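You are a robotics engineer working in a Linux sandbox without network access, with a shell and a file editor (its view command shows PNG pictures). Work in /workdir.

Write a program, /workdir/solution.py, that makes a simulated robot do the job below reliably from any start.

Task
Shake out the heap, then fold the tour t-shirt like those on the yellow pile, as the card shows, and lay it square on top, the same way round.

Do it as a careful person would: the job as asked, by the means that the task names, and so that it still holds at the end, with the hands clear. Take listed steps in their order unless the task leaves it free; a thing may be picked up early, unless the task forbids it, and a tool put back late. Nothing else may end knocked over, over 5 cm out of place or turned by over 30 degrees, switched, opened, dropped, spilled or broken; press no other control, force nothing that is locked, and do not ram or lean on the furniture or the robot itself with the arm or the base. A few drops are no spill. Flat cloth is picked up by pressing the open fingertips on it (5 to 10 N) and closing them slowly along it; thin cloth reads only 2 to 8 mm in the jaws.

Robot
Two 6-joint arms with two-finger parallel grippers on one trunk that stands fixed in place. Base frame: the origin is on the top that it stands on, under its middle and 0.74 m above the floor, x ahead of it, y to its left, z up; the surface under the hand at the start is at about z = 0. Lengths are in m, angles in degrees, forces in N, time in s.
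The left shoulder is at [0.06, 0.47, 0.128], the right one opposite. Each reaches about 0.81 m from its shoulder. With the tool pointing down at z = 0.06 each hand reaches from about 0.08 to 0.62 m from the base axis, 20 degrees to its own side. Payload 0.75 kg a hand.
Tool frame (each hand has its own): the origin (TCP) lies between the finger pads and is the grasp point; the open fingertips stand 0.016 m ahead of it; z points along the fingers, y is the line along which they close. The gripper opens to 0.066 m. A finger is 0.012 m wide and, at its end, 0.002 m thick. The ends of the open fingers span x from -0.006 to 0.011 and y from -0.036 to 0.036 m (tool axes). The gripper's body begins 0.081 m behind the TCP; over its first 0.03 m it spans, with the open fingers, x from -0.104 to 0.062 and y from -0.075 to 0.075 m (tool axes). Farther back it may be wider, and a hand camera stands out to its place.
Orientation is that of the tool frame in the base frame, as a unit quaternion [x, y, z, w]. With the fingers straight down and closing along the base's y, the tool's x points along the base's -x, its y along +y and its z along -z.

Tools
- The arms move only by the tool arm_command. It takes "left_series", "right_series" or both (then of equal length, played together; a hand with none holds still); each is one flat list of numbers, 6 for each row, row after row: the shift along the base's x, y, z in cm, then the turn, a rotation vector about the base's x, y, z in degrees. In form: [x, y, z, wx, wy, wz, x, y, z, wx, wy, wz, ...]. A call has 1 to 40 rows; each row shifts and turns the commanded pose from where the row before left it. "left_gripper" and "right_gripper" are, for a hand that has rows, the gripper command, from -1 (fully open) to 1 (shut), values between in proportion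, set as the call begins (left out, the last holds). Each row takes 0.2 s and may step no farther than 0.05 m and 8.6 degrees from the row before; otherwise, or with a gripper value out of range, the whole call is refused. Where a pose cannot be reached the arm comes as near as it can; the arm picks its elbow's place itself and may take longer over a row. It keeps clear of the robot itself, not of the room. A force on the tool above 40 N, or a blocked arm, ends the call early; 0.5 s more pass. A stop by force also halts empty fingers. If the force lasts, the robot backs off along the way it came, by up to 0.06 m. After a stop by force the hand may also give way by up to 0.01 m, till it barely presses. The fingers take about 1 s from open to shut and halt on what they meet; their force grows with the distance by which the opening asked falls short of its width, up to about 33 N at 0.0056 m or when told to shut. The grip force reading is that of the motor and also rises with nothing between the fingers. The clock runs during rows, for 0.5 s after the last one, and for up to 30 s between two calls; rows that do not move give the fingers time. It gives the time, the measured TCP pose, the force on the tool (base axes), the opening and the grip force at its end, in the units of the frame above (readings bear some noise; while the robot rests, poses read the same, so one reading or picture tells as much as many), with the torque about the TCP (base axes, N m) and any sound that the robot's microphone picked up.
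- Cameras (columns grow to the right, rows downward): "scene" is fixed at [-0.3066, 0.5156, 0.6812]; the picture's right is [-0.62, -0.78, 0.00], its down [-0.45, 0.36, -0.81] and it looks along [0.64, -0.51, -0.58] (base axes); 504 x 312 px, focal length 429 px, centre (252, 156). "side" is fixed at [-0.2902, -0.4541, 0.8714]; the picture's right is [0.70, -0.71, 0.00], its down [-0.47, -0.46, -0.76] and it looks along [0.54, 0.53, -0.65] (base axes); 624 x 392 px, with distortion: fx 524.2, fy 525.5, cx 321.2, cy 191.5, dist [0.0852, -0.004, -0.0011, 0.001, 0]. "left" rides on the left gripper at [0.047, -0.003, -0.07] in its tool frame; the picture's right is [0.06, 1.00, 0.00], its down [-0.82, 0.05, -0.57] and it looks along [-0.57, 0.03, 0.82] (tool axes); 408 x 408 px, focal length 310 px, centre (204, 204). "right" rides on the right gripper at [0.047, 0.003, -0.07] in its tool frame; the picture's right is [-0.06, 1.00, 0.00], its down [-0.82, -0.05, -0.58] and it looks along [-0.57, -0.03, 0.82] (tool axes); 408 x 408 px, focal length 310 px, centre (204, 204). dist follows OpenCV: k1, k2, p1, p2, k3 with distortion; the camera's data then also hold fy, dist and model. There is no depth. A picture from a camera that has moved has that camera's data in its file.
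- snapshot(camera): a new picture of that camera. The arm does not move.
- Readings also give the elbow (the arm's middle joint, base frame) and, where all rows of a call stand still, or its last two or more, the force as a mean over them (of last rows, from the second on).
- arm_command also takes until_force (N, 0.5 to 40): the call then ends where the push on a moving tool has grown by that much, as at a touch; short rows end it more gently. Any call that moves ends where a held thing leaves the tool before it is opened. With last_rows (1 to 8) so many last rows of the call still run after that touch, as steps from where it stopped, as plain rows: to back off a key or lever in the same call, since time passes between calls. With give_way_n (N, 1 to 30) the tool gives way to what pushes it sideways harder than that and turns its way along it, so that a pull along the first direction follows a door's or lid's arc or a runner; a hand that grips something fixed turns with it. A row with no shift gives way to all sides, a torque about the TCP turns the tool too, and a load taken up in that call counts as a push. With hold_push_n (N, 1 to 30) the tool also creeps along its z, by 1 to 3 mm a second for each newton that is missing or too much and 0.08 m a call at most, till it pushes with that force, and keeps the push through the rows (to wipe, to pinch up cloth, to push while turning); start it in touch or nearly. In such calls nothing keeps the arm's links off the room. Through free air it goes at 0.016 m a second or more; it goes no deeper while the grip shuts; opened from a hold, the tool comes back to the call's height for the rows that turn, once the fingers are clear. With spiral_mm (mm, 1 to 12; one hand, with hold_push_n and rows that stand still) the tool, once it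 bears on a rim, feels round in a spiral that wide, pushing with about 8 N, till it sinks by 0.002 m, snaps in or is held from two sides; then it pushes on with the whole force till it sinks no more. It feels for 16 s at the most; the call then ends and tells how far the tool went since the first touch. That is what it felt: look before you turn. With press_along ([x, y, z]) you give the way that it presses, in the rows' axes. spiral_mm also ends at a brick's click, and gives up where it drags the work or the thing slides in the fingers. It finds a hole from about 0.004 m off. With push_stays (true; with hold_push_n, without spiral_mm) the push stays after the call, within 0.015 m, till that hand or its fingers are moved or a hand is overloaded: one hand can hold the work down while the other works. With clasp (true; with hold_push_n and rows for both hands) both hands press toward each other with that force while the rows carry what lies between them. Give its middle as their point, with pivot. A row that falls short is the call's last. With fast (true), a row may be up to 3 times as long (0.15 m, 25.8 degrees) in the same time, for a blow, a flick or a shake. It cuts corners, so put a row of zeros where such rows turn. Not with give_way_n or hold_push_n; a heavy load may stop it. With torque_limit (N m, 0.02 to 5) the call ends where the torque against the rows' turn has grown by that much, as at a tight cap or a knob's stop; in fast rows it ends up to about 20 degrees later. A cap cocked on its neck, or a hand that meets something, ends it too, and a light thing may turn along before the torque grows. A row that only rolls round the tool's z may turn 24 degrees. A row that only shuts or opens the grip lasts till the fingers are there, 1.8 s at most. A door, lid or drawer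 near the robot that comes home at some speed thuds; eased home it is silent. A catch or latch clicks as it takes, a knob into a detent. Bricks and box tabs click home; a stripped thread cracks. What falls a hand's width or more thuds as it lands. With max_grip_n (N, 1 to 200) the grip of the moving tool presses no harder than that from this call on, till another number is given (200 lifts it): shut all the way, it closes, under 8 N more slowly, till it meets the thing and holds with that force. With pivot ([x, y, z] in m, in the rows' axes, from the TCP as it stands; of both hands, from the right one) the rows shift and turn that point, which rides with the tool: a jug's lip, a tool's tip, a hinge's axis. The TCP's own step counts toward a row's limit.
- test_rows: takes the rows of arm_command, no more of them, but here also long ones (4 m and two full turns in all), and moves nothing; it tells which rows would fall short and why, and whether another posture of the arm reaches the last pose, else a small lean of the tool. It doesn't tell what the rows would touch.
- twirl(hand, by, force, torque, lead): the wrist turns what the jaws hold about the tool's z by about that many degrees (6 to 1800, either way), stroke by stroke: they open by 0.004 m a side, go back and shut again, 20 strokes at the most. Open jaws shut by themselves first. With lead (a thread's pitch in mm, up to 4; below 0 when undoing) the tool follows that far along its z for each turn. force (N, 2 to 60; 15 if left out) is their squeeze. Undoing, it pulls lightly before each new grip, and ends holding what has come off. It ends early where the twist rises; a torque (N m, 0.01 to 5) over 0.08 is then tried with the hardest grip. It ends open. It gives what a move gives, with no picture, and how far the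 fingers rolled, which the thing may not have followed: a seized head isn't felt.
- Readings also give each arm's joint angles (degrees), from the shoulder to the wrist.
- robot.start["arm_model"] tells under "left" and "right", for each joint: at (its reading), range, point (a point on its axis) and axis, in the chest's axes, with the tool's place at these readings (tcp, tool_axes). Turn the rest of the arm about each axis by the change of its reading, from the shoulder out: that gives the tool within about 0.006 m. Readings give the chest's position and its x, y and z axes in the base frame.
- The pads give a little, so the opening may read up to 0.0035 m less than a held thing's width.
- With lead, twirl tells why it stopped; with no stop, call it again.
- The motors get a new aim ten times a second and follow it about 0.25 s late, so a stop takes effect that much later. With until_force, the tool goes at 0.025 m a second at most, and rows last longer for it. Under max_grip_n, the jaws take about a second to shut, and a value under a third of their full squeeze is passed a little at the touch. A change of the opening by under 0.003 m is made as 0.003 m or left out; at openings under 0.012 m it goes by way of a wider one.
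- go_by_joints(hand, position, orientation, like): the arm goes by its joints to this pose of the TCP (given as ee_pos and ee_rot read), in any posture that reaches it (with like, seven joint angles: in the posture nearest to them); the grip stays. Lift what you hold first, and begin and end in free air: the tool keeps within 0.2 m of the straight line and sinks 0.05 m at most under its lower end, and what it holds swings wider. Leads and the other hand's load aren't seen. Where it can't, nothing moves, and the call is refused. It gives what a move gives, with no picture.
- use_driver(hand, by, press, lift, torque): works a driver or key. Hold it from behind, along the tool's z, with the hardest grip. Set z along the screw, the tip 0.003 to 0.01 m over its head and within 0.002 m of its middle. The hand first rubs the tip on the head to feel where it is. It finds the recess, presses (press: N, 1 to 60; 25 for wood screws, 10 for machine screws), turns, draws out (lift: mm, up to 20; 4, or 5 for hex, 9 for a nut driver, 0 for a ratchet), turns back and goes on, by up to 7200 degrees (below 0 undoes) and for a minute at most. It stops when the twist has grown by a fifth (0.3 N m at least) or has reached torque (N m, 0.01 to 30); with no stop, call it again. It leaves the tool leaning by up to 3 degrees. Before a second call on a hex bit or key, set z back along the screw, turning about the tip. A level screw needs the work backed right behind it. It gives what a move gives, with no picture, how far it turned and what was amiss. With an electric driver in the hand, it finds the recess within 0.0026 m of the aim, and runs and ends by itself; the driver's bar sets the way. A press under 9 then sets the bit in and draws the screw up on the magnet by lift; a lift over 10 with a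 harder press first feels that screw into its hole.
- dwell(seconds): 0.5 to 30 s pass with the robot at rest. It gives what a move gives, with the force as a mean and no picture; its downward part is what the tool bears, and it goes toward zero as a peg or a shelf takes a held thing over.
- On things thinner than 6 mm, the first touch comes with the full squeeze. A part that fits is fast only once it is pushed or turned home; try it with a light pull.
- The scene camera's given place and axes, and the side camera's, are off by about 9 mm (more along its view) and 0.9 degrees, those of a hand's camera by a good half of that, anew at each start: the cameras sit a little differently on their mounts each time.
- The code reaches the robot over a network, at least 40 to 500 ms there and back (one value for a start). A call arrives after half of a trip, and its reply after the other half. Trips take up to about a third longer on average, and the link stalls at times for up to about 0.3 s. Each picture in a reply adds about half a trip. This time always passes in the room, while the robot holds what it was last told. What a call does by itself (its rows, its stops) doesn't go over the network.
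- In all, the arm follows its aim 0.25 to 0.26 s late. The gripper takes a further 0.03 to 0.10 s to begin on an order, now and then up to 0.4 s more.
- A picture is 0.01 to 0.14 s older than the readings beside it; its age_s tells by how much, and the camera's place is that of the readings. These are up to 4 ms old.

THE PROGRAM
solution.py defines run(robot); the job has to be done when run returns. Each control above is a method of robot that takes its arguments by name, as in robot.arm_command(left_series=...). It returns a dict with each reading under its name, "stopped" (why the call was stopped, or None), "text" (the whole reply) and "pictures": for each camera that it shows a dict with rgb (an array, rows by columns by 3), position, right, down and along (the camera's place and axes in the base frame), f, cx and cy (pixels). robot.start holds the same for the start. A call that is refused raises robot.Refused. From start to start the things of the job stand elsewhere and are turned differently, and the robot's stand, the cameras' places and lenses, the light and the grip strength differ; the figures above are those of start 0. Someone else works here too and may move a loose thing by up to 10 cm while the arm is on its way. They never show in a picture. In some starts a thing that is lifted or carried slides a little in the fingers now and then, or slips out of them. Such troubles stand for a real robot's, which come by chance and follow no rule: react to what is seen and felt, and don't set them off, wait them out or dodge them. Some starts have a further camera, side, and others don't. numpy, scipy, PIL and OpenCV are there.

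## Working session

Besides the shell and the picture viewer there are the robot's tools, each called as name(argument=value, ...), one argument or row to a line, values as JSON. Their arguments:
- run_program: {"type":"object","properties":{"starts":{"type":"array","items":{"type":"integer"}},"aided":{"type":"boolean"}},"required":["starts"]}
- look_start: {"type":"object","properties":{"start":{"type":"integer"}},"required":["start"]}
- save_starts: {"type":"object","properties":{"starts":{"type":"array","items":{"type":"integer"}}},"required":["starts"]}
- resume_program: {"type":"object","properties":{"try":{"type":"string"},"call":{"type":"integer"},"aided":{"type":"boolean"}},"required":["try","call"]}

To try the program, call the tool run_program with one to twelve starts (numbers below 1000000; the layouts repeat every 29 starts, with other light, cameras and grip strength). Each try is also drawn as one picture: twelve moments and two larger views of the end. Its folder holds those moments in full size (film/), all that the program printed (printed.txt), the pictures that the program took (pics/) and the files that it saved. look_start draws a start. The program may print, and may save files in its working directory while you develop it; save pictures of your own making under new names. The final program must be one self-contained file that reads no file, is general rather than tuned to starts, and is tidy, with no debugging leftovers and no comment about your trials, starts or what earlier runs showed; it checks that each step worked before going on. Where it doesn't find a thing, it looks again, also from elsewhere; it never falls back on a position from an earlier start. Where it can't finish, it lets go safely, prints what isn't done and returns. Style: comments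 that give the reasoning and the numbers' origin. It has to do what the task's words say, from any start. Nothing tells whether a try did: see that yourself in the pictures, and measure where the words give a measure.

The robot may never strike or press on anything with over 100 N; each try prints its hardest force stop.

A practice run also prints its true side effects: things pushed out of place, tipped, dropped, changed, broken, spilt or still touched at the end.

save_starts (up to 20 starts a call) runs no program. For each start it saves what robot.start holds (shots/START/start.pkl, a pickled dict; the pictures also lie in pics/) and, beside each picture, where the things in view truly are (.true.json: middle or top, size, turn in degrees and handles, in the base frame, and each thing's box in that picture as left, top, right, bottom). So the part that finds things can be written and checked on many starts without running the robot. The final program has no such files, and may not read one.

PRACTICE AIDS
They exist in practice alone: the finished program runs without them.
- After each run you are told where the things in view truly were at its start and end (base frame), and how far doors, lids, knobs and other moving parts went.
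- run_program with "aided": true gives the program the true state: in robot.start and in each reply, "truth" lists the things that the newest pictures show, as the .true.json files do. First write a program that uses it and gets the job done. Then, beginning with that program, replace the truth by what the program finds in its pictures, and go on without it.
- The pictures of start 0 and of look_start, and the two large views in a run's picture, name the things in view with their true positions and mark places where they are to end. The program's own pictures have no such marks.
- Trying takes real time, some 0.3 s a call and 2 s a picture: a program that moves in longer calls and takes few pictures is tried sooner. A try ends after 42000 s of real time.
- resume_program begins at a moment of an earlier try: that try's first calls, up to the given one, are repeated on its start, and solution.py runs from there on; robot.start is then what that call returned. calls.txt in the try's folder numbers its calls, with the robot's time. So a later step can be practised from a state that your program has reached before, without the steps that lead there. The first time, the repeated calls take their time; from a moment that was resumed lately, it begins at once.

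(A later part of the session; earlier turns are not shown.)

```bash
cd /workdir; cat dev/fake.py dev/ex.py dev/lib.py dev/f1.py dev/f2.py dev/f3.py dev/o3.py
```

```text
"""Fake robot round the stand-in cloth."""
from lib import *
from cloth import Cloth,raster,normals,PAT
from scipy.spatial.transform import Slerp
class Refused(Exception): pass
def box(c,R,h):
    v=np.array([[i,j,k] for i in(-1,1) for j in(-1,1) for k in(-1,1)])*h@R.T+c
    return v,np.array([[0,1,3],[0,3,2],[4,6,7],[4,7,5],[0,4,5],[0,5,1],[2,3,7],[2,7,6],[0,2,6],[0,6,4],[1,5,7],[1,7,3]])
def rod(a,b,r):
    z=unit(b-a); x=unit(np.cross(z,[.3,.1,1.01])); return box((a+b)/2,np.c_[x,np.cross(z,x),z],[r,r,length(b-a)/2])
def things(n):
    d={}
    for f in sorted(glob.glob(f'/workdir/shots/{n}/pics/*.true.json')):
        for t in json.load(open(f))['things']:
            k=t['name']
            if k not in d or (k.startswith('folded') and t['centre'][2]>d[k]['centre'][2]): d[k]=t
    r=np.random.default_rng(n)
    if 'folding card' not in d: d['folding card']=dict(name='folding card',centre=[r.uniform(.59,.64),r.uniform(-.13,.06),.133] if n!=22 else [-.4,0,.133],yaw=r.uniform(-100,-80))
    return d
def segdist(a,b,c,d):
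    t=np.linspace(0,1,7)[:,None]; p=a+(b-a)*t; r=p-c; e=d-c; return length(r-np.clip(r@e/(e@e+1e-12),0,1)[:,None]*e).min()
class Fake:
    Refused=Refused
    def __init__(s,n,seed=0,aided=True,side=True,film=False,flat=None,miss=0,**kw):
        s.rng=rng=np.random.default_rng(seed*100+n); s.st=st=pickle.load(open(f'/workdir/shots/{n}/start.pkl','rb')); s.th=things(n); s.aided=aided; s.miss=miss
        s.c=c=kw.get("cloth") or Cloth(**kw); s.t=0; s.lat=.15; s.warn={}; s.grabs=[]; s.film=[] if film else None; s.tf=0
        p=s.th['folded tour t-shirt']; s.pile=np.array(p['centre'][:2]),p['yaw']; k=s.th['folding card']; s.card=np.array(k['centre'][:2]),k['yaw']
        c.BOX.np[:7]=[*s.pile[0],*toward(p['yaw'])[:2],.10-.012,.115-.012,.04-.012]
        s.cmd={h:(np.array(st[h+'_ee_pos']),Rotation.from_quat(st[h+'_ee_rot']).as_matrix()) for h in HANDS}
        s.q={h:joints(h,*s.cmd[h]) for h in HANDS}; s.hist={h:[s.q[h]]*8 for h in HANDS}; s.w={h:.066 for h in HANDS}; s.wt=dict(s.w); s.pin={h:None for h in HANDS}; s.f={h:0 for h in HANDS}
        s.now={h:links(h,s.q[h]) for h in HANDS}
        g=cv2.resize(rng.normal(size=(60,700)).astype(np.float32),(1400,1400),interpolation=cv2.INTER_CUBIC); s.woodtex=1+.035*g.T
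        s.cast={k:np.exp(rng.normal(size=3)*.03)*rng.uniform(.8,1.15) for k in('left','right','scene','side')}
        s.cams=[k for k in st['pictures'] if side or k!='side']
        if flat is not None: c.flat(*flat); c.run(30)
        else:
            hc=np.array(s.th['tour t-shirt']['centre'][:2]); c.flat((0,0),rng.uniform(0,360),rng.choice([-1,1])); i=rng.integers(len(c.T)); c.x[:,:2]+=hc-c.x[c.T[i],:2].mean(0); bx=c.BOX.np[0]; c.BOX.np[0]=9
            tri,w,_=c.cast(np.r_[hc,1],np.r_[hc,-1]); now=(c.x[c.T[tri]]*w[...,None]).sum(1)
            for d,T in(((0,0,.55),1),((0,0,0),1.),((0,0,-.43),.8)):
                m=int(T*250); c.pins(tri,w,now,now+d,m); c.run(m); now=now+d
            c.NC.np[1]=0; c.run(150); c.x[:,:2]+=hc-c.x[:,:2].mean(0); c.BOX.np[0]=bx
        s.start=s.reply(); s.start['pictures']={k:s.picture(k) for k in s.cams}
    def truth(s):
        c=s.c; x=c.x.astype(float); m=np.zeros((400,400),np.uint8)
        for t in np.round((x[c.T][...,:2]-x[:,:2].mean(0))*500+200).astype(np.int32): cv2.fillConvexPoly(m,t,1)
        return [dict(name='tour t-shirt',centre=x.mean(0).tolist(),top_z=x[:,2].max(),own_corners=x[c.corners].tolist(),neck=x[c.neckv].mean(0).tolist(),lies_open=m.sum()*4e-6/(c.area/c.layers))]+[s.th[k] for k in('folded tour t-shirt','folding card')]
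    def reply(s):
        r={'time_s':round(s.t,1),'stopped':None,'text':'','pictures':{},'left_joint angles':[0]*7,'right_joint angles':[0]*7}
        for h in HANDS:
            _,_,p,R=s.now[h]; r[h+'_ee_pos']=p.tolist(); r[h+'_ee_rot']=Rotation.from_matrix(R).as_quat().tolist(); r[h+'_force']=[0,0,s.f[h]]
            r[h+'_width']=max(s.w[h],0 if s.pin[h] is None else .002); r[h+'_gripper_force']=25. if s.w[h]<.001 else 0.
        if s.aided: r['truth']=s.truth()
        return r
    def note(s,k,v):
        if v>s.warn.get(k,(0,))[0]: s.warn[k]=(round(float(v),3),round(s.t,1))
    def caps(s,h):
        e,w,p,R=s.now[h]; L=lambda *v:p+R@v
        return [(SHOULDER[h],e,.04),(e,w,.035),(w,L(0,0,-.11),.04),(L(0,-.055,-.1),L(0,.055,-.1),.022),(L(.045,0,-.075),L(-.085,0,-.1),.02),(L(0,0,-.07),L(0,0,-.01),.012)]
    def check(s):
        C={h:s.caps(h) for h in HANDS}; R=rz(s.card[1])
        for h in HANDS:
            for i,(a,b,r) in enumerate(C[h]):
                if i: s.note(h+' post',r+.025-segdist(a,b,np.zeros(3),UP)); s.note(h+' table',r-min(a[2],b[2]))
                if i>2: s.note(h+' own base',r+.07-segdist(a,b,SHOULDER[h]*[1,1,0],SHOULDER[h]))
                p=(np.linspace(a,b,4)-at(s.card[0],0))@R; d=np.c_[abs(p[:,0])-.21,(abs(p[:,1])-.0965*(1-p[:,2]/.265))*.94,p[:,2]-.265]; s.note(h+' card',r-length(np.maximum(d,0)).min())
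        for a,b,r in C['left'][1:]:
            for c,d,q in C['right'][1:]: s.note('arms',r+q-segdist(a,b,c,d))
    def grab(s,h):
        _,_,p,R=s.now[h]; w=s.w[h]; c=s.c; got=[]
        for x in(-.003,.007):
            for y in(-1,1): got.append(c.cast(p+R@[x,y*w/2,-.03],p+R@[x,y*w/2,TIP+.003])[:2])
            got.append(c.cast(p+R@[x,-w/2,.006],p+R@[x,w/2,.006])[:2])
        if sum(len(g[0]) for g in got)==0 or p[2]<.03:
            for x in(-.003,.007):
                for y in np.linspace(0,1,8)[::-1]:
                    g=[c.cast(p+R@[x,k*y*w/2,-.03],p+R@[x,k*y*w/2,TIP+.003])[:2] for k in(-1,1)]
                    if sum(len(a[0]) for a in g):
                        if y<1: got+=g
                        break
        tri=np.concatenate([g[0] for g in got])[:60]; W=np.vstack([g[1] for g in got])[:60]
        if len(tri):
            u=(c.uv[c.T[tri]]*W[...,None]).sum(1); from scipy.cluster.hierarchy import fclusterdata
            g=fclusterdata(np.vstack([u,u[:1]]),.06,'distance')[:-1]; s.grabs.append('%s%s'%(h[0].upper(),''.join('(%d,%d)'%tuple(u[g==k].mean(0)*100) for k in set(g))))
        if len(tri) and s.rng.random()>=s.miss: s.pin[h]=[tri,W,((c.x[c.T[tri]]*W[...,None]).sum(1)-p)@R,w]
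    def pinpos(s,h):
        tri,W,l,w0=s.pin[h]; _,_,p,R=s.now[h]; k=s.w[h]/w0; k2=.15+.85*k
        q=np.c_[l[:,0],l[:,1]*k2,TIP-.002+(l[:,2]-TIP+.002)*(.7+.3*k)]@R.T+p; q[:,2]=np.maximum(q[:,2],.002); return q
    def step(s,aim=None):
        c=s.c; old={h:s.pinpos(h) for h in HANDS if s.pin[h]}
        for h in HANDS:
            s.hist[h]=s.hist[h][1:]+[aim[h] if aim and h in aim else s.hist[h][-1]]; s.q[h]=s.q[h]+(s.hist[h][0]-s.q[h])*.18
            e,w,p,R=links(h,s.q[h]); s.w[h]+=np.clip(s.wt[h]-s.w[h],-.00132,.00132); low=(p+fingertips(R,s.w[h]))[:,2].min()
            s.f[h]=max(-low,0)*1700; s.note(h+' force',s.f[h]-20); s.now[h]=e,w,p+UP*max(-low,0),R
            if s.pin[h] and s.wt[h]>.004 and s.w[h]>.012: s.pin[h]=None; s.damp=12
        H=[h for h in HANDS if s.pin[h]]
        if H: c.pins(np.concatenate([s.pin[h][0] for h in H]),np.vstack([s.pin[h][1] for h in H]),np.vstack([old[h] for h in H]),np.vstack([s.pinpos(h) for h in H]),5)
        else: c.NC.np[1]=0
        if len(H)==2:
            a,b=[(c.uv[c.T[s.pin[h][0]]]*s.pin[h][1][...,None]).sum(1) for h in H]; s.note('overstretch',length(s.now['left'][2]-s.now['right'][2])-length(a[:,None]-b).min()-.03)
        ob=[(np.zeros(3),UP,.025),(np.zeros(3),UP*.001,.05),(at(SHOULDER['left'],-.02),at(SHOULDER['left'],.03),.085)]+[k for h in HANDS for k in s.caps(h)[2:5]]
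        R=rz(s.card[1]); ob+=[(at(s.card[0],z)-R[:,0]*.18,at(s.card[0],z)+R[:,0]*.18,r) for z,r in((.02,.085),(.12,.05),(.2,.025))]
        for i,(a,b,r) in enumerate(ob): c.OB.np[i]=[*a,*(b-a),r,1/((b-a)@(b-a))]
        c.NC.np[2]=len(ob)
        if getattr(s,'damp',0)>0:
            s.damp-=1; v=c.V.np; v*=np.minimum(1,.12/(length(v)+1e-9))[:,None]; c.PR.np[5]=0
            if not H:
                for _ in range(4): c.run(1); v*=np.minimum(1,.12/(length(v)+1e-9))[:,None]
                c.run(1); s.t+=.02; s.awake=25; return
        if H or abs(c.V.np).mean()>.0015 or s.t<.1 or getattr(s,'awake',0)>0: c.run(5); s.awake=25 if H else getattr(s,'awake',0)-1
        s.t+=.02
        if s.film is not None and s.t>s.tf and(H or s.awake>0): s.tf=s.t+s.fdt; s.film.append(s.overview())
    fdt=1.0
    def overview(s):
        ims=[]
        for pos,look in(((.3,.1,1.25),(.3001,.1,0)),((-.8,.1,.55),(.3,.1,.25))):
            z=unit(np.subtract(look,pos)); x=np.array([0,-1.,0]); im=s.render(np.array(pos),np.c_[x,np.cross(z,x),z],300,120,85,240,170,None); ims.append(im[...,::-1].clip(0,255).astype(np.uint8))
        im=np.vstack(ims); cv2.putText(im,'%.1f'%s.t,(2,12),0,.45,(255,255,255),1); return im
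    def idle(s,T):
        for _ in range(round(T/.02)): s.step()
    def arm_command(s,fast=False,**k):
        rows={h:np.reshape(k[h+'_series'],(-1,6)) for h in HANDS if h+'_series' in k}; n={len(r) for r in rows.values()}
        if len(n)!=1 or not 1<=max(n)<=40: raise Refused('rows')
        for h,r in rows.items():
            if length(r[:,:3]).max()>5*(3 if fast else 1) or length(r[:,3:]).max()>8.6*(3 if fast else 1): raise Refused('step')
            if h+'_gripper' in k:
                if abs(k[h+'_gripper'])>1: raise Refused('grip')
                s.wt[h]=(1-k[h+'_gripper'])*.033
                if s.wt[h]<.004 and s.w[h]>.01 and not s.pin[h]: s.grab(h)
        for i in range(max(n)):
            a={h:s.hist[h][-1] for h in rows}; b={}
            for h,r in rows.items():
                s.cmd[h]=s.cmd[h][0]+r[i,:3]/100,turn(r[i,3:])@s.cmd[h][1]; q=joints(h,*s.cmd[h]); b[h]=np.clip(q,JOINT_LOW,JOINT_HIGH)
                s.note(h+' short',length(links(h,b[h])[2]-s.cmd[h][0])-.003); s.note(h+' limit',abs(b[h]-q).max()); s.note(h+' jump',abs(b[h]-a[h]).max()-45)
            for j in range(10): s.step({h:a[h]+(b[h]-a[h])*(j+1)/10 for h in rows})
            s.check()
        s.idle(.5); r=s.reply(); s.idle(s.lat); return r
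    def snapshot(s,camera):
        r={'pictures':{camera:s.picture(camera)}}
        if s.aided: r['truth']=s.truth()
        s.idle(s.lat*1.5); return r
    def picture(s,k):
        d=dict(s.st['pictures'][k]); d.pop('dist',None); d.pop('fy',None)
        if k in HANDS:
            _,_,p,R=s.now[k]; d['position']=p+R@MOUNT[k][0]; d['right'],d['down'],d['along']=(R@MOUNT[k][1]).T
        u,_,vt=np.linalg.svd(np.column_stack([d['right'],d['down'],d['along']])); h,w=d['rgb'].shape[:2]
        im=s.render(np.array(d['position']),u@vt,d['f'],d['cx'],d['cy'],w,h,k)
        d['rgb']=(blur(im*s.cast[k],.7)+s.rng.normal(size=im.shape)*1.5).clip(0,255).astype(np.uint8); return d
    def render(s,pos,R,f,cx,cy,w,h,cam):
        c=s.c; parts=[(c.x.astype(float),c.T)]; Rp=rz(s.pile[1]); Rc=rz(s.card[1]); C=at(s.card[0],0)
        parts.append(box(at(s.pile[0],.02),Rp,[.099,.115,.02]))
        parts.append((np.array([[i*.21,j*.0965,0 if j else .265] for j in(-1,0,1) for i in(-1,1)])@Rc.T+C,np.array([[0,1,3],[0,3,2],[2,3,5],[2,5,4]])))
        parts+=[rod(np.zeros(3),UP*.7,.018),rod(np.zeros(3),UP*.04,.042)]
        for k in HANDS:
            e,wr,p,A=s.now[k]; parts+=[rod(at(SHOULDER[k],0),at(SHOULDER[k],.1),.075),rod(SHOULDER[k],e,.03),rod(e,wr,.025)]
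            if k!=cam: parts+=[rod(wr,p-A[:,2]*.1,.03),box(p-A[:,2]*.1,A,[.025,.07,.018]),box(p+A@[-.02,0,-.095],A,[.08,.02,.018])]
            for y in(-1,1):
                o=max(s.w[k],.002)/2; parts.append((np.array([[-.004,y*o,TIP],[.008,y*o,TIP],[.016,y*o,-.05],[-.02,y*o,-.05],[0,y*(o+.025),-.05]])@A.T+p,np.array([[0,1,2],[0,2,3],[1,2,4],[0,1,4],[0,3,4]])))
        off=np.cumsum([0]+[len(v) for v,_ in parts]); X=np.vstack([v for v,_ in parts]); T=np.vstack([t+o for (_,t),o in zip(parts,off)]); kind=np.concatenate([[i]*len(t) for i,(_,t) in enumerate(parts)])
        p=(X-pos)@R; iz=np.where(p[:,2]>.005,1/np.maximum(p[:,2],.005),-1); ID,u,v,z=raster(p[:,:2]*f*abs(iz)[:,None]+[cx-.5,cy-.5],iz,T,w,h)
        yy,xx=np.mgrid[:h,:w]; d=np.dstack([(xx-cx+.5)/f,(yy-cy+.5)/f,np.ones((h,w))])@R.T; g=pos+d*(-pos[2]/np.minimum(d[...,2],-1e-4))[...,None]
        on=(g[...,0]>-.08)&(g[...,0]<.72)&(g[...,1]>-.85)&(g[...,1]<.55)
        im=np.where(on[...,None],cv2.remap(s.woodtex,((g[...,0]+.2)*900).astype(np.float32),((g[...,1]+.9)*900).astype(np.float32),1)[...,None]*[168,122,80],[95.,84,78])
        m=ID>=0; t=ID[m]; W=np.c_[1-u[m]-v[m],u[m],v[m]]; fn=normals(X,T); vn=np.zeros_like(X)
        for j in range(3): np.add.at(vn,c.T[:,j],fn[:len(c.T)])
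        k=kind[t]; col=np.tile([42.,40,40],(len(t),1)); n=fn[t]; cl=k==0; tc=c.T[t[cl]]; n[cl]=unit(unit((unit(vn)[tc]*W[cl,:,None]).sum(1))+.7*n[cl]); n*=-np.sign((n*d[m]).sum(1))[:,None]
        Y=np.array([198.,136,48]); col[k<2]=Y; col[k==2]=[215,205,200]
        def ink(sel,r,ok):
            i=np.nonzero(sel)[0]; col[i[ok&(r<.04)]]=[70,55,45]; col[i[ok&(r<.012)]]=[215,195,165]
        uv=(c.uv[tc]*W[cl,:,None]).sum(1); out=(fn[t[cl]]*d[m][cl]).sum(1)<0; ink(cl,length(uv-[0,c.pat['print_v']]),(c.TF[t[cl]]>0)&out); col[np.nonzero(cl)[0][~out]]*=1-.2*(c.layers-1)
        P=((X[T[t[k==1]]]*W[k==1,:,None]).sum(1)-at(s.pile[0],0))@Rp; ink(k==1,length(P[:,:2]-[0,-.032]),P[:,2]>.039)
        im[m]=col*(.5+.5*np.maximum(n@unit([.25,.3,.9]),0))[:,None]
        return im
"""Experiment helpers on the stand-in."""
from fake import *
from cloth import quick
import traceback,multiprocessing as mp
Calibration.fit=lambda s,P:(0,0)
def flatness(c):
    """rms and max miss of the sheet from its best rigid flat place; face (+1 print up)"""
    x=c.x.astype(float); best=None
    for up in (1,-1):
        u=c.uv*[up,1]; w=np.ones(c.N)
        for _ in range(8):
            mu,mx=np.average(u,0,w),np.average(x[:,:2],0,w); H=((u-mu)*w[:,None]).T@(x[:,:2]-mx); a=np.degrees(np.arctan2(H[0,1]-H[1,0],H[0,0]+H[1,1]))
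            L=Lie(mx-rz(a)[:2,:2]@mu,a+90); d=length(L.place(u)-x[:,:2]); w=1/(1+(d/.01)**2)
        if best is None or w.sum()>best[0]: best=(w.sum(),(d>.015).mean(),d.max(),up,L)
    return best[1:]
def shot(F,txt,size=230):
    im=quick(F.c,centre=(.27,.15,0),sc=size*1.35,size=size); cv2.putText(im,txt,(2,12),0,.42,(255,255,255),1); return im
def fastjob(F,cls=None):
    """A job with the table known without a survey."""
    J=(cls or Job)(F); J.eyes.wood={k:np.log((122*F.cast[k][1]+6)/(80*F.cast[k][2]+6)) for k in F.cast}
    p=Pile.__new__(Pile); p.lie=Lie(F.pile[0],F.pile[1]+90); p.width,p.length,p.height=.205,.23,.04; p.label=at(p.lie.place((0,-.032)),.04)
    T=Top.__new__(Top); T.yellow=np.zeros(MAP_SHAPE,bool); x,y=GRID[...,0],GRID[...,1]; q=(GRID-F.card[0])@rz(F.card[1])[:2,:2]
    T.seen=(x>-.08)&(x<.72)&(y<.55)&(length(GRID)>.047)&(length(GRID-[.06,.47])>.1)&~((abs(q[...,0])<.21)&(q[...,1]>-.0965))
    J.table=Table(p,T); J.arms.room=J.table.room; return J
def pool(fn,args,cols,size=230,out='a'):
    def show(r): mont([i for o in r for i in o],'/workdir/view/%s.jpg'%out,cols,size)
    with mp.Pool(2,maxtasksperchild=4) as p: r=p.map(fn,args,1)
    show(r); return r
import copy
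def freeze(F,J):
    c=F.c; memo={id(c):c,id(F.st):F.st,id(F.woodtex):F.woodtex,id(J.table):J.table,id(J.arms.room):J.arms.room,id(F.start):F.start}
    return copy.deepcopy((F,J),memo),c.x.copy(),c.V.np.copy(),c.BOX.np.copy(),c.PR.np.copy()
def thaw(S):
    (F,J),x,v,b,p=S; (F,J),*_=freeze(F,J); F.c.x[:]=x; F.c.V.np[:]=v; F.c.BOX.np[:]=b; F.c.PR.np[:]=p; F.c.nb=0; return F,J
def params(F,rng):
    F.c.PR.np[:5]=9.81*rng.uniform(.012,.018)**3,rng.uniform(.35,.7),rng.uniform(.35,.8),np.exp(rng.uniform(np.log(.4),np.log(5))),rng.uniform(.015,.06)
OUT={'H':-45,'S':13}
def key(lie,kind,side,inset):
    uv=(HEM if kind=='H' else SLEEVE)-toward(OUT[kind])*inset; d=toward(OUT[kind])*[side,1]
    return lie.place(uv*[side,1]),heading(lie.axes@d)
def es(fn,x0,sig,gens,pop,reps,tag):
    """fn((x,seed)) -> cost"""
    rng=np.random.default_rng(1); x=np.array(x0,float); s=np.array(sig,float); s0=s.copy()
    with mp.Pool(2) as p:
        for g in range(gens):
            Z=rng.normal(size=(pop//2,len(x))); Z=np.vstack([Z,-Z,0*Z[:1]]); X=x+Z*s
            C=np.reshape(p.map(fn,[(y,g*reps+r) for y in X for r in range(reps)],reps),(len(X),reps)).mean(1); k=np.argsort(C)[:pop//3]; w=np.log(len(k)+.5)-np.log(np.arange(1,len(k)+1)); w/=w.sum()
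            x=x+(w@Z[k])*s; s=np.maximum(s*np.sqrt(.8+.2*(w@Z[k]**2)),.25*s0)
            print(g,'mean %.3f med %.3f best %.3f'%(C[-1],np.median(C),C.min()),x.round(3).tolist(),flush=True)
import os
os.environ.setdefault('OPENBLAS_NUM_THREADS','1')
import glob,pickle,json,sys,time
for _f in sorted(glob.glob('/workdir/src/[1-8]*.py')): exec(compile(open(_f).read(),_f,'exec'))
np.set_printoptions(precision=3,suppress=True,linewidth=220)
sys.path.insert(0,'/workdir/dev')
from m import mont
exec(open('/workdir/dev/logged.py').read())
from ex import *
import lib
def one(a):
    n,V=a if isinstance(a,tuple) else (a,{}); old={k:getattr(lib,k) for k in V}; vars(lib).update(V)
    F=Fake(n%29,n//29,aided=False,flat=((.27,-.05),90,1)); J=fastjob(F); L=J.table.layout; F.c.flat(L.origin,L.way,-1); F.c.run(20); params(F,np.random.default_rng(n)); D=Folder(J); ims=[]; t0=time.time(); log=[]
    def rec(t): ims.append(cv2.resize(quick(F.c,centre=(*F.c.x[:,:2].mean(0),0),sc=420,size=240),(240,240))); cv2.putText(ims[-1],'%d %s'%(n,t),(2,12),0,.42,(255,255,255),1)
    pin=J.hands.pinch
    def pin2(sp):
        pin(sp); log.append('/'.join('%.0f,%.0f'%(J.hands.skew(h,sp[h].outward-90),length(J.arms.pose[h][3:5])) for h in sp))
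    J.hands.pinch=pin2; sm=D.side_misses
    def sm2(*a): m=sm(*a); rec(' '.join('%.0f'%x for x in m*1e3)); return m
    D.side_misses=sm2
    try:
        lie,patch=D.fold_sides(Spread(J.look()))
        g=D.fold_hem(lie,patch); patch=J.look(); lie,size=D.bundle_in(patch,g); x=lie.local(F.c.x[:,:2]); rec('len %.0f off %.0f hem %.0f'%(size*1e3,g.local(lie.origin)[1]*1e3,1e3*x[F.c.uv[:,1]<.001,1].mean())); log.append('y%.2f'%g.origin[1])
        D.stack(lie,size); F.idle(.5); x=J.table.pile.lie.local(F.c.x[:,:2])*1e3; rec('u %.0f %.0f v %.0f %.0f z %.0f'%(x[:,0].min(),x[:,0].max(),x[:,1].min(),x[:,1].max(),F.c.x[:,2].max()*1e3)); log.append((on_pile(J)*1e3).round().astype(int).tolist())
    except Exception as x: log.append([l.strip() for l in traceback.format_exc().split('\n')[-4:]] if not isinstance(x,Trouble) else x); rec('err')
    print(n,'t%.0f'%F.t,{k:v[0] for k,v in F.warn.items()},*log,flush=True); vars(lib).update(old); return (ims+[ims[0]*0]*4)[:4]
if __name__=='__main__': pool(one,eval(sys.argv[1]),12,160)
# joint jumps in the planned paths of the folding
from f1 import *
play=Arms.play
def play2(s,paths,op):
    for h in HANDS:
        Q=np.array([joints(h,p[:3],axes_of(h,p)) for p in paths[h]]); d=abs(np.diff(Q,axis=0)).max(1)
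        if d.max()>45 or (Q>JOINT_HIGH).any() or (Q<JOINT_LOW).any():
            k=d.argmax(); print(h,'row',k,'of',len(d),*['\n   %s %s'%(paths[h][j],Q[j].round()) for j in range(max(k-1,0),min(k+3,len(Q)))])
    return play(s,paths,op)
Arms.play=play2
for n in eval(sys.argv[1]): one(n)
# joint trouble in the planned paths of the side lay
from o3 import *
play=Arms.play
def play2(s,paths,op):
    for h in HANDS:
        Q=np.array([joints(h,p[:3],axes_of(h,p)) for p in paths[h]]); d=abs(np.diff(Q,axis=0)).max(1)
        bad=(Q>JOINT_HIGH).any(1)|(Q<JOINT_LOW).any(1)|(np.r_[0,d]>45)|np.array([beyond(h,p)>.005 for p in paths[h]])
        if bad.any():
            print(h,len(d),*['\n  %d %s %s %s'%(j,'*' if bad[j] else ' ',paths[h][j].round(3),Q[j].round()) for j in range(len(Q)) if bad[max(j-1,0):j+2].any()])
    return play(s,paths,op)
Arms.play=play2
np.set_printoptions(suppress=True,linewidth=150)
for k in eval(sys.argv[1]):
    F,J=hang(k); vars(lib).update(PF); Spreader(J).lay(J.span,.439,lib.LAY_FIRST,J.last,1); print(k,F.warn)
from ex import *
import lib
exec(open('goC.py').read().split('LANES=')[0])
S={}; C=None; LAY=[0,1,2,3,8,11,21,28,4,5,6,18]; N=36
def hang(k):
    global C
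    if k not in S:
        rng=np.random.default_rng(k); C=C or Cloth(); C.NC.np[1]=0; F=Fake(LAY[k%12],flat=((.27,-.05),90,1),cloth=C); F.check=lambda:0; F.aided=False; J=fastjob(F); L=J.table.layout; C.flat(L.origin,L.way,1); C.run(20); params(F,rng); H=J.hands; frm=(-1)**(k//2)
        K={'right':'H','left':'S'}; g={h:key(L,K[h],frm,.005) for h in HANDS}; g={h:(C.x[np.argmin(length(C.uv-CORNER[h]*(frm,1))),:2]-.005*toward(g[h][1]),g[h][1]) for h in HANDS}; P=Spreader(J); e=P.side_ends(); line=heading(g['left'][0]-g['right'][0])
        H.pinch(bound_for({h:corner_spot(g[h][0]+rng.normal(size=2)*.003,g[h][1]+rng.normal()*8,line) for h in HANDS},e)); l=e['left']-e['right']; J.span=length(l)+.006; J.last=(*(e['right']+l/2),heading(l))
        P.hang(J.span,.439,1); S[k]=freeze(F,J)
    return thaw(S[k])
_h=hang
def hang(k):
    try: return _h(k)
    except Trouble as x: print(k,x); S[k]=(hang(k+N),S[k+N])[1]; return thaw(S[k])
def cost(F,J):
    c=F.c; fr,mx,up,L=flatness(c); x=c.x.astype(float); u=c.uv*[up,1]; d=length(L.place(u)-x[:,:2]); held=np.minimum(length(u-HEM),length(u-SLEEVE))<.05
    w=np.where(held,0,np.where(abs(u[:,0])>.19,.4,np.where(u[:,1]>.4,2,1))); n=normals(x,c.T)[:,2]*up; under=((n<0)&(x[c.T,2].mean(1)<.006)&~held[c.T[:,0]]).mean()
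    cost.hem=J.table.layout.local(x[np.argmin(length(u-HEM*(-1,1))),:2])-HEM*(-1,1)
    return np.sqrt(np.average(np.minimum(d,.06),weights=w)/.06)+.25*np.minimum(length(J.table.layout.place(u)-x[:,:2]),.1).mean()/.1+np.sqrt(under)
def fn(a):
    F,J=hang(a[1]%N); x=list(a[0]); V=profile(x[:6]+[.8]+x[6:8]+[1.2,1.2]+x[8:10]+[0]+x[10:]); vars(lib).update(V); r=np.array(x[:2])-.178*toward(x[2])
    Spreader(J).lay(J.span,.439,lib.LAY_FIRST,J.last,1); fn.FJ=F,J; return cost(F,J)+max(.09-length(r),0)*3+max(.05-r[0],0)*3
PC=[.04,.13,104,.53,0,.40,.5,.2,.03,.04,1.5]
SIG=[.015,.02,5,.02,.05,.03,.08,.03,.03,.012,.5]
if __name__=='__main__':
  if sys.argv[1]=='es': es(fn,eval(sys.argv[2]),SIG,int(sys.argv[3]),18,4,'')
  else:
    XS=eval(sys.argv[1])
    def one(k):
        o=[]
        for x in XS:
            c=fn((x,k)); F,J=fn.FJ; J.hands.let_go(); o+=[(shot(F,'%d %.2f'%(k,c)),c,*cost.hem)]
        return o
    with mp.Pool(2) as p: r=p.map(one,range(24))
    print(np.array([[e[1:] for e in o] for o in r]).mean(0))
    mont([r[k][i][0] for i in range(len(XS)) for k in range(12)],'/workdir/view/a.jpg',12,150)
```

```bash
cd /workdir; cat dev/rl.py dev/r6.py dev/r9.py dev/r10.py dev/r11.py dev/r12.py dev/r13.py; ls runs; ls runs/010_start3*; ls start0/pics
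```

```text
from lib import *
def L(n,r='007'): return read_log(f'/workdir/runs/{r}_start{n}/log.pkl' if r[0]=='0' else f'/tmp/{r}{n}.pkl')
def lanes(r): return sorted(int(f.split('start')[-1].split('/')[0]) for f in glob.glob(f'/workdir/runs/{r}_start*/log.pkl'))
if __name__=='__main__':
  for n in eval(sys.argv[2]) if len(sys.argv)>2 else lanes(sys.argv[1]):
    G=L(n,sys.argv[1]); o=['== %d wall %.0f min sim %.0f:'%(n,(G[-1][2]-G[0][2])/60,G[-1][1])]
    for k,t,w,a,r in G:
        if k!='note':
            if r.get('stopped'): o.append('STOP(%s)'%r['stopped'][:40])
            if 'out of reach' in r.get('text',''): o.append('REACH')
            continue
        if a[0]=='cal': o.append('cal(%d,%.2f)'%(r['fit'][0],r['fit'][1]*1e3))
        if a[0]=='pinch': o.append('%.0f:P[%s]'%(t,' '.join('%s%.1f'%(h[0],r['w'][h]*1e3) for h in r['w'])))
        if a[0]=='look' and r['truth']: o.append('L[%s %.2f]'%(a[1][:5] if a[1]!='spread' else '',r['truth'].get('lies_open',-1)))
        if a[0]=='spread': o.append('m%.2f%s'%(r['matched'],'^' if r['up'] else ''))
        if a[0]=='trouble': o.append('T(%s)'%r['text'][:40])
        if a[0]=='say': o.append(str(a[1]))
        if a[0]=='error': o.append('|'.join(r['text'].strip().split('\n')[-4:]))
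    print(*o)
# r6.py round "[starts]" : fold stages, large
from r5 import *
rows=[]
for n in eval(sys.argv[2]):
    S=[s for s in stages(n,sys.argv[1]) if s['stage'] not in('keep','drag','hang')]; i=[j for j,s in enumerate(S) if s['stage']!='spread']
    if not i: continue
    S=S[i[0]-1:]; S=[s for j,s in enumerate(S) if j+1==len(S) or S[j+1]['stage']!=s['stage']]; row=[]
    for s in S[:5]:
        if s['stage']=='end': c=np.array(s['tr']['centre']); im,q=topview(s,(c[0]+.2,c[1]+.2,c[0]-.2,c[1]-.2),.0008,.052)
        elif s['stage']=='hem': c=np.array(s['tr']['centre']); im,q=topview(s,(c[0]+.2,c[1]+.2,c[0]-.2,c[1]-.2),.0008,.01)
        else: im,q=topview(s,(.6,.47,.0,-.13),.0012)
        if 'lie' in s and s['stage']!='hem':
            for u in(-.103,.103): cv2.line(im,q(s['lie'].place((u,0))),q(s['lie'].place((u,.472))),(255,255,255))
        cv2.putText(im,'%d %s t%.0f'%(n,s['stage'],s['t']),(3,18),0,.7,(255,255,255),2); row.append(im)
    rows.append((row+[row[0]*0]*5)[:5])
mont(sum(rows,[]),'/workdir/view/a.jpg',5,400)
# r9.py round "[(start,t0,t1)]" cams cols : all raw pictures in windows, a row each
from rl import *
ims=[]; c=int(sys.argv[4])
for n,t0,t1 in eval(sys.argv[2]):
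    row=[]; last=''
    for k,t,w,a,rep in L(n,sys.argv[1]):
        if k=='note' and a[0] in('pinch','release'): last=a[0]
        if k=='arm_command': last=''
        if k=='snapshot' and t0<=t<=t1 and a['camera'] in sys.argv[3].split(','):
            im=rep['pictures'][a['camera']]['rgb'][...,::-1].copy()
            if a['camera']=='side': im=im[:,190:582].copy()
            if a['camera']=='scene': im=im[:,120:432].copy()
            im=cv2.resize(im,(400,400)); cv2.putText(im,'%d %s %.0f %s'%(n,a['camera'],t,last),(4,20),0,.6,(255,255,255),2); row.append(im)
    print(n,len(row)); ims+=row+[im*0]*(-len(row)%c)
mont(ims,'/workdir/view/a.jpg',c,min(500,2000//c))
# r10.py round "[starts]" cols filter : chosen looks with fit and next spots
from r5 import *
c=int(sys.argv[3]); ims=[]
for n in eval(sys.argv[2]):
    S=[s for s in stages(n,sys.argv[1]) if s['stage'] in('spread','keep') and 'rep' in s]
    for i,s in enumerate(S):
        prev=S[i-1]['stage'] if i else ''
        if not eval(sys.argv[4],dict(o=s['tr']['lies_open'],t=s['t'],st=s['stage'],prev=prev,sp='spots' in s,i=i,pk=prev=='keep' and 'spots' not in S[i-1])): continue
        im,q=topview(s,(.62,.56,-.04,-.16),res=.0022); r=s['rep']; cv2.polylines(im,[np.array([q(p) for p in s['lie'].place(SHIRT.corners)])],True,(255,255,255),1)
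        cv2.putText(im,'%d t%.0f o%.2f m%.2f%s%s'%(n,s['t'],s['tr']['lies_open'] if s['tr'] else 0,r['matched'],'^'*bool(r['up']),' R'*bool(r['rec'])),(3,16),0,.6,(255,255,255),2); ims.append(im)
print(len(ims)); mont(ims,'/workdir/view/a.jpg',c,min(300,int(2000/c*300/327)))
# r11.py round : trails seen by the right hand, with truth
from r5 import *
def trails(n,r):
    G=L(n,r); C=Calibration(['left','right','scene','side']); out=[]; why=''
    for i,(k,t,w,a,rep) in enumerate(G):
        if k=='note' and a[0]=='cal': C.errors=rep['errors']; wood=rep['wood']
        if k=='note' and a[0]=='say' and isinstance(a[1],str): why=a[1]
        if k=='arm_command': last=rep
        if k=='note' and a[0]=='pinch' and list(rep['w'])==['left']: wl=rep['w']['left']
        if k=='note' and a[0]=='spots' and list(rep['spots'])==['right'] and G[i-1][0]=='snapshot':
            s=G[i-1][4]; tr=[x for x in s.get('truth',[]) if x['name']=='tour t-shirt']
            out.append(dict(t=t,P=[C.correct(Picture('right',s['pictures']['right']))],tr=tr[0] if tr else None,wood=wood,spots=rep['spots'],why=why,left=np.array(last['left_ee_pos']),wl=wl))
    return out
if __name__=='__main__':
  ims=[]
  for n in eval(sys.argv[2]) if len(sys.argv)>2 else lanes(sys.argv[1]):
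    for s in trails(n,sys.argv[1]):
        if s['why']=='shoulder' and len(sys.argv)<4: continue
        im,q=topview(s,(.52,.56,.17,-.12),res=.002); sp=s['spots']['right']; tip=sp['inner']+.024*toward(sp['outward']); K=np.array(s['tr']['own_corners'])[:,:2]
        nm=lambda p:'%s%.0f'%('HHSS'[length(K-p).argmin()],length(K-p).min()*1e3)
        cv2.putText(im,'%d t%.0f w%.1f %s-%s L%.0f'%(n,s['t'],s['wl']*1e3,nm(s['left'][:2]),nm(tip),1e3*length(tip-s['left'][:2])),(3,16),0,.55,(255,255,255),2); ims.append(im)
  print(len(ims)); mont(ims,'/workdir/view/a.jpg',5,200)
# r12.py round "[starts]" "stages" cols half : crops of all cameras round the shirt
from r3 import *
ims=[]; hw=float(sys.argv[5]) if len(sys.argv)>5 else .17
for n in eval(sys.argv[2]):
    for s in stages(n,sys.argv[1]):
        if s['stage'] in sys.argv[3].split(','):
            c=np.array(s['tr']['centre'])
            for p in s['P']:
                if len(sys.argv)>6 and p.name not in sys.argv[6].split(','): continue
                u=p.project(c); r=hw*p.lens[0,0]/length(c-p.pos); M=np.array([[200/r,0,200-u[0]*200/r],[0,200/r,200-u[1]*200/r]])
                im=cv2.warpAffine(p.rgb[...,::-1].clip(0,255).astype(np.uint8),M,(400,400),flags=cv2.INTER_CUBIC); cv2.putText(im,'%d %s %s top%.0f'%(n,s['stage'],p.name,s['tr']['top_z']*1e3),(3,18),0,.6,(255,255,255),2); ims.append(im)
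c=int(sys.argv[4]); print(len(ims)); mont(ims,'/workdir/view/a.jpg',c,min(400,2000//c))
# r13.py round "[starts]" : flat, one side, strip; with widths
from r5 import *
ims=[]
for n in eval(sys.argv[2]):
    S=[s for s in stages(n,sys.argv[1]) if s['stage'] not in('keep','drag','hang')]
    for i,s in enumerate(S):
        if s['stage']=='side1':
            for x in S[i-2:i+1]:
                im,q=topview(x,(.6,.47,.0,-.13),.0015); cv2.putText(im,'%d %s t%.0f top%.0f'%(n,x['stage'],x['t'],x['tr']['top_z']*1e3),(3,18),0,.6,(255,255,255),2); ims.append(im)
            T=Top([(p,yellowness(p.rgb)-s['wood'][p.name]) for p in s['P'] if p.name in HANDS],.003); m=max(patches(T.yellow&(GRID[...,1]>-.115)&((GRID[...,1]>-.06)|(GRID[...,0]>.2))),key=lambda m:m.sum()); P=GRID[m]
            K=np.array(s['tr']['own_corners'])[:,:2]; nk=np.array(s['tr']['neck'][:2]); L=S[i-2]['lie']; u,v=L.local(P).T
            e=[(u[abs(v-a)<.01].min(),u[abs(v-a)<.01].max()) for a in(.04,.13,.23,.33,.42)]
            print(n,'near',*['%4.0f'%(a*1e3) for a,b in e],' far',*['%4.0f'%(b*1e3) for a,b in e],' width',*['%4.0f'%((b-a)*1e3) for a,b in e],' neck',(L.local(nk)*1e3).round(),'hem',(L.local(K[:2])*1e3).round().tolist())
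if len(sys.argv)>3: mont(ims,'/workdir/view/a.jpg',6,333)
003_start22
004_start3
005_start3
006_start0
006_start1
006_start11
006_start12
006_start14
006_start18
006_start21
006_start23
006_start28
006_start5
006_start8
006_start9
007_start0
007_start1
007_start11
007_start18
007_start2
007_start21
007_start28
007_start3
007_start4
007_start5
007_start6
007_start8
008_start0
008_start11
008_start18
008_start21
008_start28
008_start8
009_start0
009_start1
009_start11
009_start18
009_start2
009_start21
009_start23
009_start28
009_start3
009_start5
009_start6
009_start8
010_start0
010_start1
010_start11
010_start18
010_start2
010_start21
010_start23
010_start28
010_start3
010_start5
010_start6
010_start8
calls.txt
film.png
log.pkl
printed.txt
solution.py
000_left.json
000_left.png
000_right.json
000_right.png
000_scene.json
000_scene.png
000_side.json
000_side.png
```

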